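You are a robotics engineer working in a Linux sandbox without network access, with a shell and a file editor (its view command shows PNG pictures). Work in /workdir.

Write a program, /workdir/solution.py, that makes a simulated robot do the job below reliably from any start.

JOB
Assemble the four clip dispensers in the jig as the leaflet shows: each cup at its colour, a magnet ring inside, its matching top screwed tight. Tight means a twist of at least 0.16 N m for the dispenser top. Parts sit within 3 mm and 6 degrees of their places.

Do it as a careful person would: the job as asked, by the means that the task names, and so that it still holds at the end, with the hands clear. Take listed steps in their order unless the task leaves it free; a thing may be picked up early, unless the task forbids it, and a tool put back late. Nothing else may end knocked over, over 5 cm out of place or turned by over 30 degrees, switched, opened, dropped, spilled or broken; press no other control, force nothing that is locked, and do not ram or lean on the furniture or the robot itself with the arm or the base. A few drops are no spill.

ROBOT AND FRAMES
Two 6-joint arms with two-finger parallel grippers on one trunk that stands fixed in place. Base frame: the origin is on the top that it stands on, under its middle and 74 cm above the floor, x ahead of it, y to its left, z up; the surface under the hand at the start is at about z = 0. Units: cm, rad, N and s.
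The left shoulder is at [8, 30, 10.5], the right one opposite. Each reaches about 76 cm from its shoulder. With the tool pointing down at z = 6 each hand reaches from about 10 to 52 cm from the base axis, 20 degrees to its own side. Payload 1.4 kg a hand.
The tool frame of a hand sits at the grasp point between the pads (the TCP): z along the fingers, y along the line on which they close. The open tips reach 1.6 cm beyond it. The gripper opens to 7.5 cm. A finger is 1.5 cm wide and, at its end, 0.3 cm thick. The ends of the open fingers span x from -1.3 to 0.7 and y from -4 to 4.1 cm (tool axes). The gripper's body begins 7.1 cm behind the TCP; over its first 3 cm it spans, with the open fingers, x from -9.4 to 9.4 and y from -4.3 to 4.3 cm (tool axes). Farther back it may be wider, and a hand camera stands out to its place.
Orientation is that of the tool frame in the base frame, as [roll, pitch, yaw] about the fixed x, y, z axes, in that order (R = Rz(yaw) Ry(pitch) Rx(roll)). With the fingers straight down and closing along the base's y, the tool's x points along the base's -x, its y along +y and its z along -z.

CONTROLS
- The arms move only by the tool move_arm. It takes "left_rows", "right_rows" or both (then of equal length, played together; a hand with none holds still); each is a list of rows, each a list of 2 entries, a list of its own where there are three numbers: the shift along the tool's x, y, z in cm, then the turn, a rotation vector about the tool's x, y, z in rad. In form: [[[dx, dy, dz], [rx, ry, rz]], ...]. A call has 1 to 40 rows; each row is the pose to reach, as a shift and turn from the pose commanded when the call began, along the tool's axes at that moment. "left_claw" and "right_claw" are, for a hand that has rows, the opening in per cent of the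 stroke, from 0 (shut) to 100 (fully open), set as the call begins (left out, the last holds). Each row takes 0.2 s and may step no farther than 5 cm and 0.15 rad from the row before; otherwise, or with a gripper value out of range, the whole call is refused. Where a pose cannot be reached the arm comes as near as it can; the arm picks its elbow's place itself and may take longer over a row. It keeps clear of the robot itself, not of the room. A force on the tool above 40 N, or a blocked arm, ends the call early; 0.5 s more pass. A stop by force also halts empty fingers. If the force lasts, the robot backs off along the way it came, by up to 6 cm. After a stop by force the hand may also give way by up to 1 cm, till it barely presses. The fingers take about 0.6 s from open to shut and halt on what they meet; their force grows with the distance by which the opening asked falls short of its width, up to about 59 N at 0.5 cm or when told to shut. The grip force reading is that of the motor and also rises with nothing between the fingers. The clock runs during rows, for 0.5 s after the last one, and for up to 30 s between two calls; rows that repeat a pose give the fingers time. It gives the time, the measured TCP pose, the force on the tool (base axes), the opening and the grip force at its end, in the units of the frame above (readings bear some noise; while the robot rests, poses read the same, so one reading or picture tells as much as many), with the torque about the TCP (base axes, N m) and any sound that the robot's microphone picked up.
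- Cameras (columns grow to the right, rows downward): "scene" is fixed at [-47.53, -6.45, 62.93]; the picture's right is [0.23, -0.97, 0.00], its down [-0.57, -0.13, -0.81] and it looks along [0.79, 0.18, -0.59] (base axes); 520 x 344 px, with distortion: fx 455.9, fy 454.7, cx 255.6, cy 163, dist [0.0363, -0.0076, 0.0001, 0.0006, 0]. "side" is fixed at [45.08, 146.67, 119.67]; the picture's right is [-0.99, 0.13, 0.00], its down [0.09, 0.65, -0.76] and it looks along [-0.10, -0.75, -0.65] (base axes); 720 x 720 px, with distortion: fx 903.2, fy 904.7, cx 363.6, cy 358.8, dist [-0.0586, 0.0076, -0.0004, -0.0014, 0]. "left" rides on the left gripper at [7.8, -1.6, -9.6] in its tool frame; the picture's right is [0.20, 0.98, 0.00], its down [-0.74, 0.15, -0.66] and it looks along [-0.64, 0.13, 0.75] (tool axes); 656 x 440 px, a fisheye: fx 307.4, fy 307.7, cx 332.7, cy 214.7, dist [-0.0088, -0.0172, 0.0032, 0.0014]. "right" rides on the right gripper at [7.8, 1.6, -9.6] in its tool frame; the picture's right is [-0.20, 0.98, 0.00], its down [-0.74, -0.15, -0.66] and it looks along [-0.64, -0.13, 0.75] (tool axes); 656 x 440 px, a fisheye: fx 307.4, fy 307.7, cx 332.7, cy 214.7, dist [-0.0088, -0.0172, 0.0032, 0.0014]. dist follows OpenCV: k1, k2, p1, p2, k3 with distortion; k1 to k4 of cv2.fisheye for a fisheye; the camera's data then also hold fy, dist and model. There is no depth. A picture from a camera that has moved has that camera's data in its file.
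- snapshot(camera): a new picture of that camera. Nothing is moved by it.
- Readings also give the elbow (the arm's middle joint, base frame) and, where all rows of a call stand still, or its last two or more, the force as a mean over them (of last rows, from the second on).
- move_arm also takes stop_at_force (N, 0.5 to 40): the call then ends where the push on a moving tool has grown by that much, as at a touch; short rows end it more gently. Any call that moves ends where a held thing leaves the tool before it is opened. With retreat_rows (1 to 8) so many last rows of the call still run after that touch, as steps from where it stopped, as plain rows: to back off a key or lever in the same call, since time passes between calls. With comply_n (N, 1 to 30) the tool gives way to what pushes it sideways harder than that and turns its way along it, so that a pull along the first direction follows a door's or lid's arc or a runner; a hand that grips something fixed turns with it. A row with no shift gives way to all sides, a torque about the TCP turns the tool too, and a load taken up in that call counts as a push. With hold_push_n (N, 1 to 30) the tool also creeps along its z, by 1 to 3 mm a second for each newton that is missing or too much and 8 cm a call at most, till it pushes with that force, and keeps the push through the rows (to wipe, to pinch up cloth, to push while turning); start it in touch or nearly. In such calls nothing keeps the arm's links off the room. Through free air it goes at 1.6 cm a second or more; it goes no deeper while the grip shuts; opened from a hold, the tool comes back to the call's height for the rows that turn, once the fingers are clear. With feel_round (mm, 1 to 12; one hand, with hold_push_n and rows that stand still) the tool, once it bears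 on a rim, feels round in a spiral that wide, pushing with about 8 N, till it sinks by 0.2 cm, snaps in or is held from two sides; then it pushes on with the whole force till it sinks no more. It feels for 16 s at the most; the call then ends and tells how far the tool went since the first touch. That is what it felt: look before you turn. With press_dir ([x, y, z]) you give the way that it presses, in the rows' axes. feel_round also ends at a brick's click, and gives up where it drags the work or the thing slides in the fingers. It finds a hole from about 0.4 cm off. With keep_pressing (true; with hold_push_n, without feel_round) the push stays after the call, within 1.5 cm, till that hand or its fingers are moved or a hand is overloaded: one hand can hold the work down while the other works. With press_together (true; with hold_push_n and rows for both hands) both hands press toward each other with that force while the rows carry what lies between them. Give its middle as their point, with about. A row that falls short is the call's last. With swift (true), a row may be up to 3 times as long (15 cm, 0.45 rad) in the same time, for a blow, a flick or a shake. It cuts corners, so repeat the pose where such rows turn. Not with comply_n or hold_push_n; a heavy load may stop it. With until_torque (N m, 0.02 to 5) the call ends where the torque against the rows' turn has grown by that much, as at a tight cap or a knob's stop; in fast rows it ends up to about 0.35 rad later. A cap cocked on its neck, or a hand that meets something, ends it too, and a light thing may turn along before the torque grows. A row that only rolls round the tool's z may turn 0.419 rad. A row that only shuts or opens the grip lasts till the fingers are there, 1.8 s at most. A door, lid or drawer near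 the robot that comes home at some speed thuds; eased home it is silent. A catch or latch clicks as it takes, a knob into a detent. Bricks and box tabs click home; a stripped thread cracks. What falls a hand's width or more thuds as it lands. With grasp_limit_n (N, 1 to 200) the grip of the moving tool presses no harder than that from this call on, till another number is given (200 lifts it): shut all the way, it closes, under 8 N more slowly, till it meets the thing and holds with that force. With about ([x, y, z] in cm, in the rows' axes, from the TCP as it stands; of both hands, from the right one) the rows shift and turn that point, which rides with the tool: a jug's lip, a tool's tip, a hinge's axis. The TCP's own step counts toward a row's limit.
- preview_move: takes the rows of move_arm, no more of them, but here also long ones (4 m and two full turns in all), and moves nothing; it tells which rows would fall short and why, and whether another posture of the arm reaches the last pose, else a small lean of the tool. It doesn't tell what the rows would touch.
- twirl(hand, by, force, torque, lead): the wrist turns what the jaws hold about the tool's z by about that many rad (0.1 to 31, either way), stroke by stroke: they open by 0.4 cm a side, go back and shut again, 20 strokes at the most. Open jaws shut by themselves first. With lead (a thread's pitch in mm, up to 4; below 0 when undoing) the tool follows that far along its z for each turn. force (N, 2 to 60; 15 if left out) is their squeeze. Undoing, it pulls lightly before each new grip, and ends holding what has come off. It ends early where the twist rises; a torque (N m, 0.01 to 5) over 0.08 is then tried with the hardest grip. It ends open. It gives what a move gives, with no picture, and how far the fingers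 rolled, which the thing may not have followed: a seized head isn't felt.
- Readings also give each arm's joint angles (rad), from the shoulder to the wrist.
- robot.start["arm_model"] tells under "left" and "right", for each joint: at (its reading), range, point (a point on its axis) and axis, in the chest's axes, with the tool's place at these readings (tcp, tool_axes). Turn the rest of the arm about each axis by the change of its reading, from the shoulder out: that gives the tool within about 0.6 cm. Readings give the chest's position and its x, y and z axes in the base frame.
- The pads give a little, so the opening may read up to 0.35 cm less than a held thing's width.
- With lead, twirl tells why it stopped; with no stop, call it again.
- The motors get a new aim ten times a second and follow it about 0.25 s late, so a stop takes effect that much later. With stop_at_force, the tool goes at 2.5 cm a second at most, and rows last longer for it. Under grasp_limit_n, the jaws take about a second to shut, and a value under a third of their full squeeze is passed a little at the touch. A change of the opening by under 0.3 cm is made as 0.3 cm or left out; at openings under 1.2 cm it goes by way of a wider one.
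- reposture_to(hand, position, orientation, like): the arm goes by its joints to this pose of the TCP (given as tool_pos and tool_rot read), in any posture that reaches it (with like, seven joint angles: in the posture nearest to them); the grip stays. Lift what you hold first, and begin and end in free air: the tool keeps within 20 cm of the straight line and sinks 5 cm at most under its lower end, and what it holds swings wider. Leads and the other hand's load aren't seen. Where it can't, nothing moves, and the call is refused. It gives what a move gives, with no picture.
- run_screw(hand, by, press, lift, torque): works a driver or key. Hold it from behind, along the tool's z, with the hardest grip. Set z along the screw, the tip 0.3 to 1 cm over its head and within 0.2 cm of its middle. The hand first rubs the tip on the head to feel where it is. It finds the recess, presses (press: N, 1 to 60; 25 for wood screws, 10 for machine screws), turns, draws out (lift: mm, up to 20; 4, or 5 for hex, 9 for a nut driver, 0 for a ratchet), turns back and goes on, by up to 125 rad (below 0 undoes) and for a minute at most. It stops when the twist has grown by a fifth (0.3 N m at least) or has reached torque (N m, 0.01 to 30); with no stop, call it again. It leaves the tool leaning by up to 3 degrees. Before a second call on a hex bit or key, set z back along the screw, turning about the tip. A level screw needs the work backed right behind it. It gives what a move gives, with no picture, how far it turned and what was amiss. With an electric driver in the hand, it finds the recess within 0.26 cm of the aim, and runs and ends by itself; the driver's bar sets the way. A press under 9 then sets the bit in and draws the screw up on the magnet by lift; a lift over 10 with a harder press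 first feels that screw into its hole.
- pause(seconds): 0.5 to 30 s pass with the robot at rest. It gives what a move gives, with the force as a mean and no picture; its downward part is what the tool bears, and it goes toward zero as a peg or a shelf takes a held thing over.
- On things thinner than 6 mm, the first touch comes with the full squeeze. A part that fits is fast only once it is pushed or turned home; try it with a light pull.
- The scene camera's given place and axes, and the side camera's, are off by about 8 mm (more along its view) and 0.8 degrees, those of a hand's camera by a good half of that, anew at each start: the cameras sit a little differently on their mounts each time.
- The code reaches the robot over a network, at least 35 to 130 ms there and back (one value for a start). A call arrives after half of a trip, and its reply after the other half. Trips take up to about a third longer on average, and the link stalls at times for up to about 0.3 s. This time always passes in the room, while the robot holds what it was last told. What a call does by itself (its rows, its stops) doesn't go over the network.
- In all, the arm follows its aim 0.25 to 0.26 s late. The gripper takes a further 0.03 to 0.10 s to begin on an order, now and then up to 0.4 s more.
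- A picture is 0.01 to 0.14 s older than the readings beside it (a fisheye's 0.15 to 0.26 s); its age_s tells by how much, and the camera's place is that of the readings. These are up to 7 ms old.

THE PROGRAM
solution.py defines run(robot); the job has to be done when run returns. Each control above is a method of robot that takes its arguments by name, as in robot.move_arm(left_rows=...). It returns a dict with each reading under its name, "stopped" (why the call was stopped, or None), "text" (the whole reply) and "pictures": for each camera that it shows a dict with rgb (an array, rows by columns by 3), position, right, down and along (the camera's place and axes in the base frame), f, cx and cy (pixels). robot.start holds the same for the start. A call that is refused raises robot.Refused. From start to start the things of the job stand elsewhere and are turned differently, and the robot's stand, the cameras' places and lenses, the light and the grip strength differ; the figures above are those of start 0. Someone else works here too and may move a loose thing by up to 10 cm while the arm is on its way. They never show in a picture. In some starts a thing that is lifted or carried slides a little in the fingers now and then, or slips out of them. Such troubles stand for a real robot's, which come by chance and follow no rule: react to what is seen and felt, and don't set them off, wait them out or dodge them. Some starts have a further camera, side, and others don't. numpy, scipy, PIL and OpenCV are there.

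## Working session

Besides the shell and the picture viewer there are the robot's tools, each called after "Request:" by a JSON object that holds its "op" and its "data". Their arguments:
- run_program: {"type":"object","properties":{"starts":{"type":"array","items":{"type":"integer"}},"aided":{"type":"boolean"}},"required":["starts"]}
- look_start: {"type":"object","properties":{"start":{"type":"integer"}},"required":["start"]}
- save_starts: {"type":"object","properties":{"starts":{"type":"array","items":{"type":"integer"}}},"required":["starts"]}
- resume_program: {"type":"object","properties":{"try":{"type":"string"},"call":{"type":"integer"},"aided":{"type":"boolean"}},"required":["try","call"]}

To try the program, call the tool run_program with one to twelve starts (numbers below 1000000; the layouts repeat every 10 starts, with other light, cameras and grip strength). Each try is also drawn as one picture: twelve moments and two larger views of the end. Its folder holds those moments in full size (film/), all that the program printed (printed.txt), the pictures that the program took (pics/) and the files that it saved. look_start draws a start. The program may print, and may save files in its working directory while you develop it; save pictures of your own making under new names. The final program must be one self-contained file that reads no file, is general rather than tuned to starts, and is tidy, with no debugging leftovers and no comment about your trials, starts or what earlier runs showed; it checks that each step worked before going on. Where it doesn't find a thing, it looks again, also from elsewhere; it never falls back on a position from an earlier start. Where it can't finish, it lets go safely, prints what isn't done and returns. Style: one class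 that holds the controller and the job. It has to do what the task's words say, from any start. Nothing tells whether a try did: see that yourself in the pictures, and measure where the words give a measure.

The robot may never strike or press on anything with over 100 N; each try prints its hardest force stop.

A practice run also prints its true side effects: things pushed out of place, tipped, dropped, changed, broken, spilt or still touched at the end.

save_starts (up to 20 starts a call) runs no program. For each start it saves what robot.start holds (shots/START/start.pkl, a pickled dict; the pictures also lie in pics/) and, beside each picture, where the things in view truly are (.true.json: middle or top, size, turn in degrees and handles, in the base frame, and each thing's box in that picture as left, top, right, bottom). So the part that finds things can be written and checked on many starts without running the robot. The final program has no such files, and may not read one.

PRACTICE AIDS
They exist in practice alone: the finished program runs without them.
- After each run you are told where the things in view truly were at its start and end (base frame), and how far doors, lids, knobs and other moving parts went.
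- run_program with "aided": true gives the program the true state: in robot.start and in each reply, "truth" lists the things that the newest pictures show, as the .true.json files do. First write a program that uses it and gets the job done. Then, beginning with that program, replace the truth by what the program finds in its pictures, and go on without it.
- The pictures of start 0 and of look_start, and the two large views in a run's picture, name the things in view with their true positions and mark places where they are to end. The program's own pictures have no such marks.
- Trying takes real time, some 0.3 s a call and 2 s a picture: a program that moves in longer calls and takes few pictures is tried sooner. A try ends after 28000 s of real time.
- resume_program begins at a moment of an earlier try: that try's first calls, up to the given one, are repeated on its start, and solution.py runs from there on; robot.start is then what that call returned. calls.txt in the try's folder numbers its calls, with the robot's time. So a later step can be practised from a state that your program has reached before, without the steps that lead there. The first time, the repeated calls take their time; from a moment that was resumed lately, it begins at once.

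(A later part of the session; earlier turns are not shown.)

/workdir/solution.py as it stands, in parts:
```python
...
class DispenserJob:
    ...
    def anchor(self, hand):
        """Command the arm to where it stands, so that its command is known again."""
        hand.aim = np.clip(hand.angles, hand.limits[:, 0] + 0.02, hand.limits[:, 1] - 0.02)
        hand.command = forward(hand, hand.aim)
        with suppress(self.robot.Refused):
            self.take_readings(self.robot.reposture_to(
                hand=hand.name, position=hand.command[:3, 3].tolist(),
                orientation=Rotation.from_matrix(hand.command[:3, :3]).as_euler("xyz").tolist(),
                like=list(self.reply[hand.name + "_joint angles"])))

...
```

View /workdir/runs/036_start308/film.png

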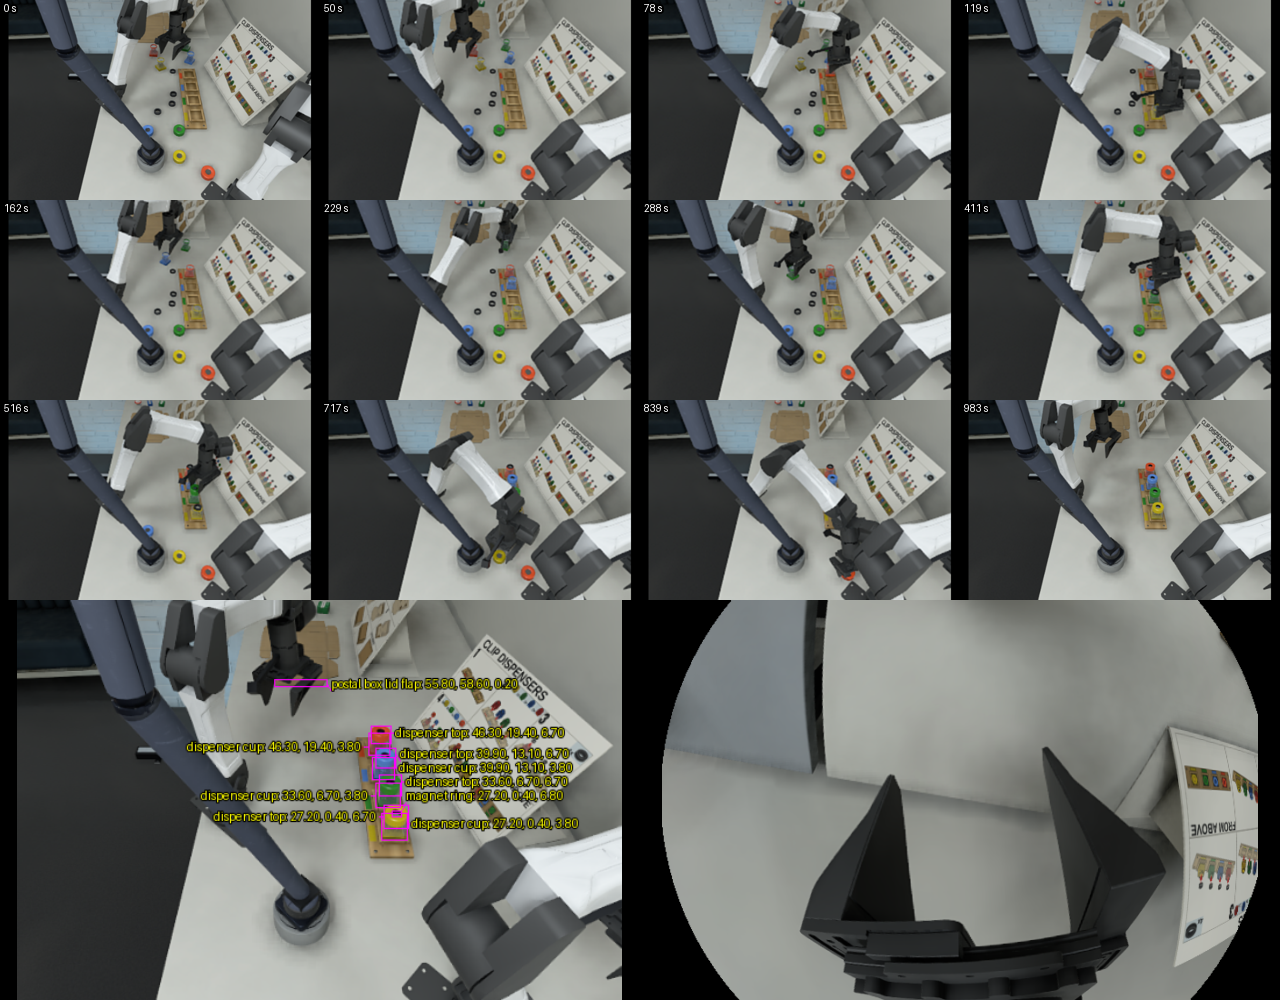

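```bash
cd /workdir && ls runs/036_start308 runs/036_start308/film; ls runs/036_start308/pics | head -5; ls runs/036_start308/pics | wc -l; head -20 runs/036_start308/calls.txt; for d in runs/036_*; do echo "$d: $(grep -n reposture_to $d/calls.txt | awk '{printf "%s ", $0}' | sed 's/reposture_to//g' | cut -c1-400)"; done; cmp solution.py final_036.py && echo same
```

```text
runs/036_start308:
calls.txt
film
film.png
pics
printed.txt
solution.py

runs/036_start308/film:
00_0s.png
01_50s.png
02_78s.png
03_119s.png
04_162s.png
05_229s.png
06_288s.png
07_411s.png
08_516s.png
09_717s.png
10_839s.png
11_983s.png
000_left.json
000_left.png
000_right.json
000_right.png
000_scene.json
372
1 0.8 s reposture_to
2 1.5 s reposture_to
3 4.5 s move_arm
4 4.6 s snapshot
5 7.3 s move_arm
6 7.4 s snapshot
7 11.9 s move_arm
8 12.0 s snapshot
9 17.2 s move_arm
10 17.3 s snapshot
11 23.9 s move_arm
12 28.2 s move_arm
13 32.4 s move_arm
14 32.5 s snapshot
15 36.5 s move_arm
16 36.5 s snapshot
17 40.4 s move_arm
18 40.5 s snapshot
19 49.5 s move_arm
20 53.5 s move_arm
runs/036_start300: 1:1 1.3 s  2:2 2.1 s  280:280 526.4 s  329:329 636.6 s  385:385 752.1 s  462:462 893.3 s  
runs/036_start301: 1:1 0.8 s  2:2 1.6 s  271:271 527.8 s  323:323 650.4 s  381:381 769.7 s  455:455 931.4 s  
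runs/036_start302: 1:1 0.8 s  2:2 1.5 s  45:45 102.7 s  87:87 181.6 s  310:310 572.3 s  372:372 692.0 s  428:428 810.6 s  502:502 968.8 s  
runs/036_start303: 1:1 0.8 s  2:2 1.6 s  23:23 63.5 s  313:313 601.2 s  371:371 716.5 s  445:445 866.3 s  523:523 1011.3 s  
runs/036_start304: 1:1 0.8 s  2:2 1.6 s  277:277 529.8 s  353:353 690.4 s  407:407 802.3 s  489:489 972.2 s  
runs/036_start305: 1:1 0.8 s  2:2 1.6 s  288:288 534.4 s  340:340 639.8 s  375:375 697.5 s  377:377 700.5 s  410:410 776.2 s  486:486 939.1 s  
runs/036_start306: 1:1 0.8 s  2:2 1.6 s  22:22 58.6 s  311:311 564.6 s  370:370 681.0 s  434:434 804.4 s  507:507 962.1 s  
runs/036_start307: 1:1 0.8 s  2:2 1.7 s  306:306 579.9 s  363:363 698.3 s  423:423 825.2 s  495:495 990.4 s  
runs/036_start308: 1:1 0.8 s  2:2 1.5 s  100:100 190.8 s  102:102 193.8 s  251:251 442.6 s  253:253 445.5 s  328:328 588.5 s  385:385 696.7 s  441:441 812.2 s  525:525 963.3 s  
runs/036_start309: 1:1 0.8 s  2:2 1.5 s  292:292 521.5 s  344:344 625.5 s  412:412 760.1 s  455:455 844.2 s  456:456 844.9 s  459:459 849.2 s  507:507 950.2 s  
runs/036_start315: 1:1 0.8 s  2:2 1.6 s  147:147 279.1 s  150:150 283.1 s  282:282 519.0 s  333:333 625.7 s  397:397 758.9 s  468:468 915.4 s  
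runs/036_start319: 1:1 0.8 s  2:2 1.5 s  288:288 518.3 s  343:343 626.5 s  407:407 753.1 s  484:484 912.3 s  
same
```

```bash
cd /workdir && ls runs/036_start308/pics | sed -n 6,20p; cat runs/036_start308/pics/004_left.json | head -c 700; echo; cat > t99.py <<'E'
import sys,glob,cv2,numpy as np,os
def pics(run):
    calls=[l.split() for l in open(f'runs/{run}/calls.txt')]
    snaps=[(int(c[0]),float(c[1])) for c in calls if c[3]=='snapshot']
    files=[f for f in sorted(glob.glob(f'runs/{run}/pics/*.png')) if not os.path.basename(f).startswith('000')]
    assert len(files)==len(snaps),(len(files),len(snaps))
    return [(n,t,f) for (n,t),f in zip(snaps,files)]
rows=[]
for a in sys.argv[1:]:
    s,n=a.split(':'); n=int(n); P=pics('036_start'+s)
    k=max(i for i,p in enumerate(P) if p[0]<n); row=[]
    for m,t,f in P[k-2:k+3]:
        im=cv2.resize(cv2.imread(f),None,fx=.55,fy=.55,interpolation=cv2.INTER_AREA)
        cv2.putText(im,f'{s} call {m} {t:.0f}s',(4,16),0,.55,(0,255,255),2); row.append(im)
    rows.append(np.hstack(row))
cv2.imwrite('v/a.png',np.vstack(rows))
E
python3 t99.py 302:45 302:87 303:23 306:22 305:375 && cp v/a.png v/b.png && python3 t99.py 308:100 308:251 309:455 315:147
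```

```text
000_scene.png
000_side.json
000_side.png
004_left.json
004_left.png
007_left.json
007_left.png
009_left.json
009_left.png
012_left.json
012_left.png
018_right.json
018_right.png
020_right.json
020_right.png
{"position": [22.29, 21.95, 25.59], "right": [0.2895, 0.957, -0.0223], "down": [0.6472, -0.1785, 0.7412], "along": [0.7053, -0.2289, -0.671], "f": 307.4, "cx": 332.7, "cy": 214.7, "fy": 307.7, "dist": [-0.0088, -0.0172, 0.0032, 0.0014], "model": "fisheye", "age_s": 0.197}
```

View /workdir/v/b.png

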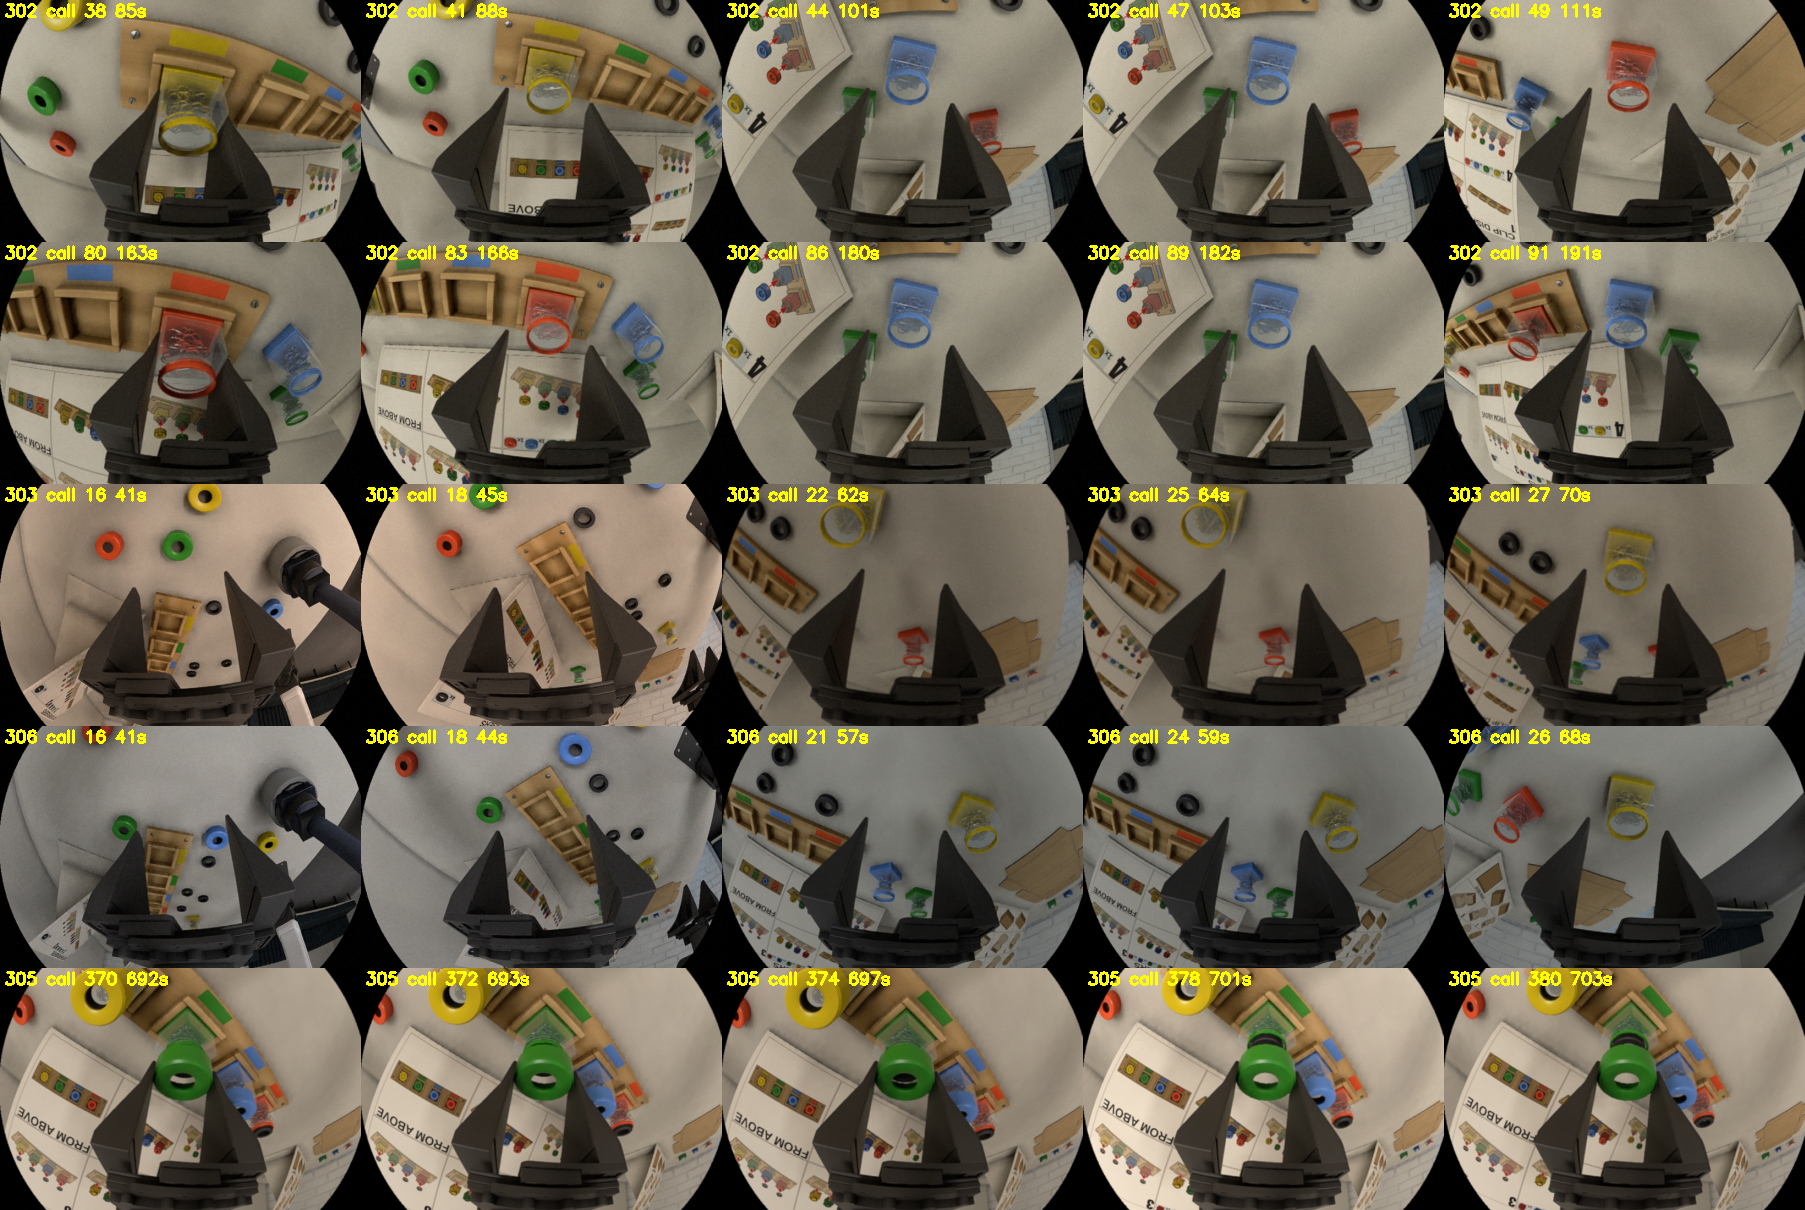

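View /workdir/v/a.png

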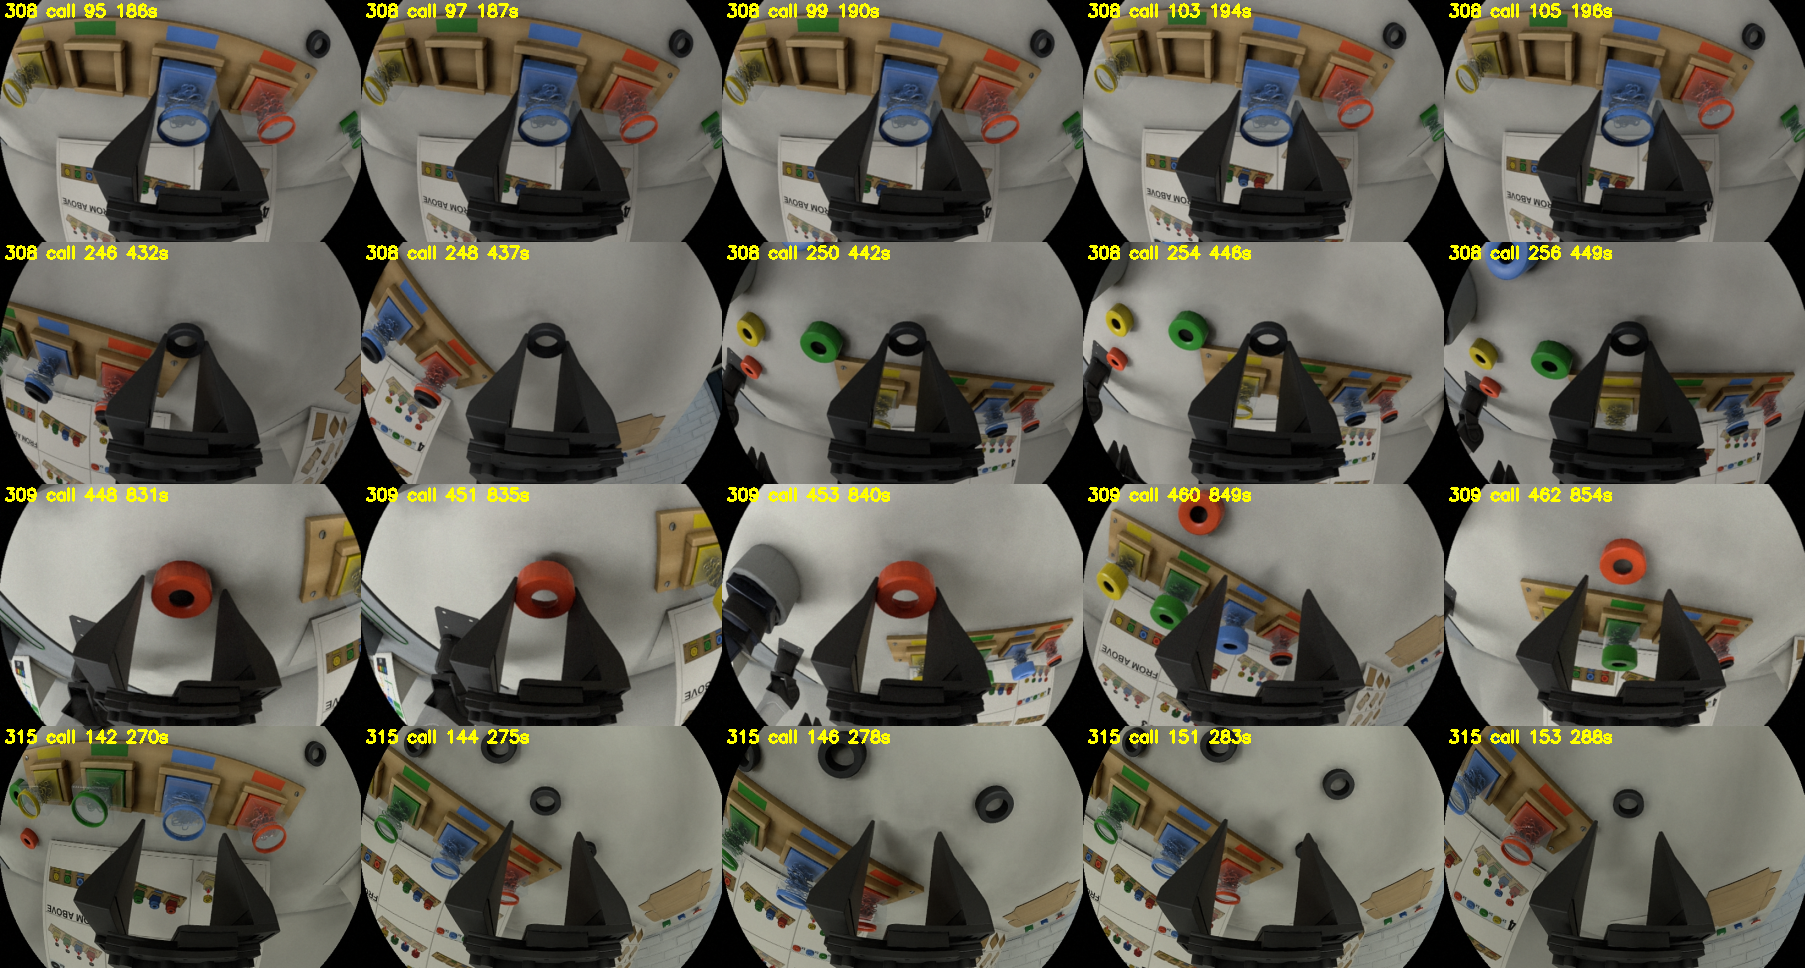

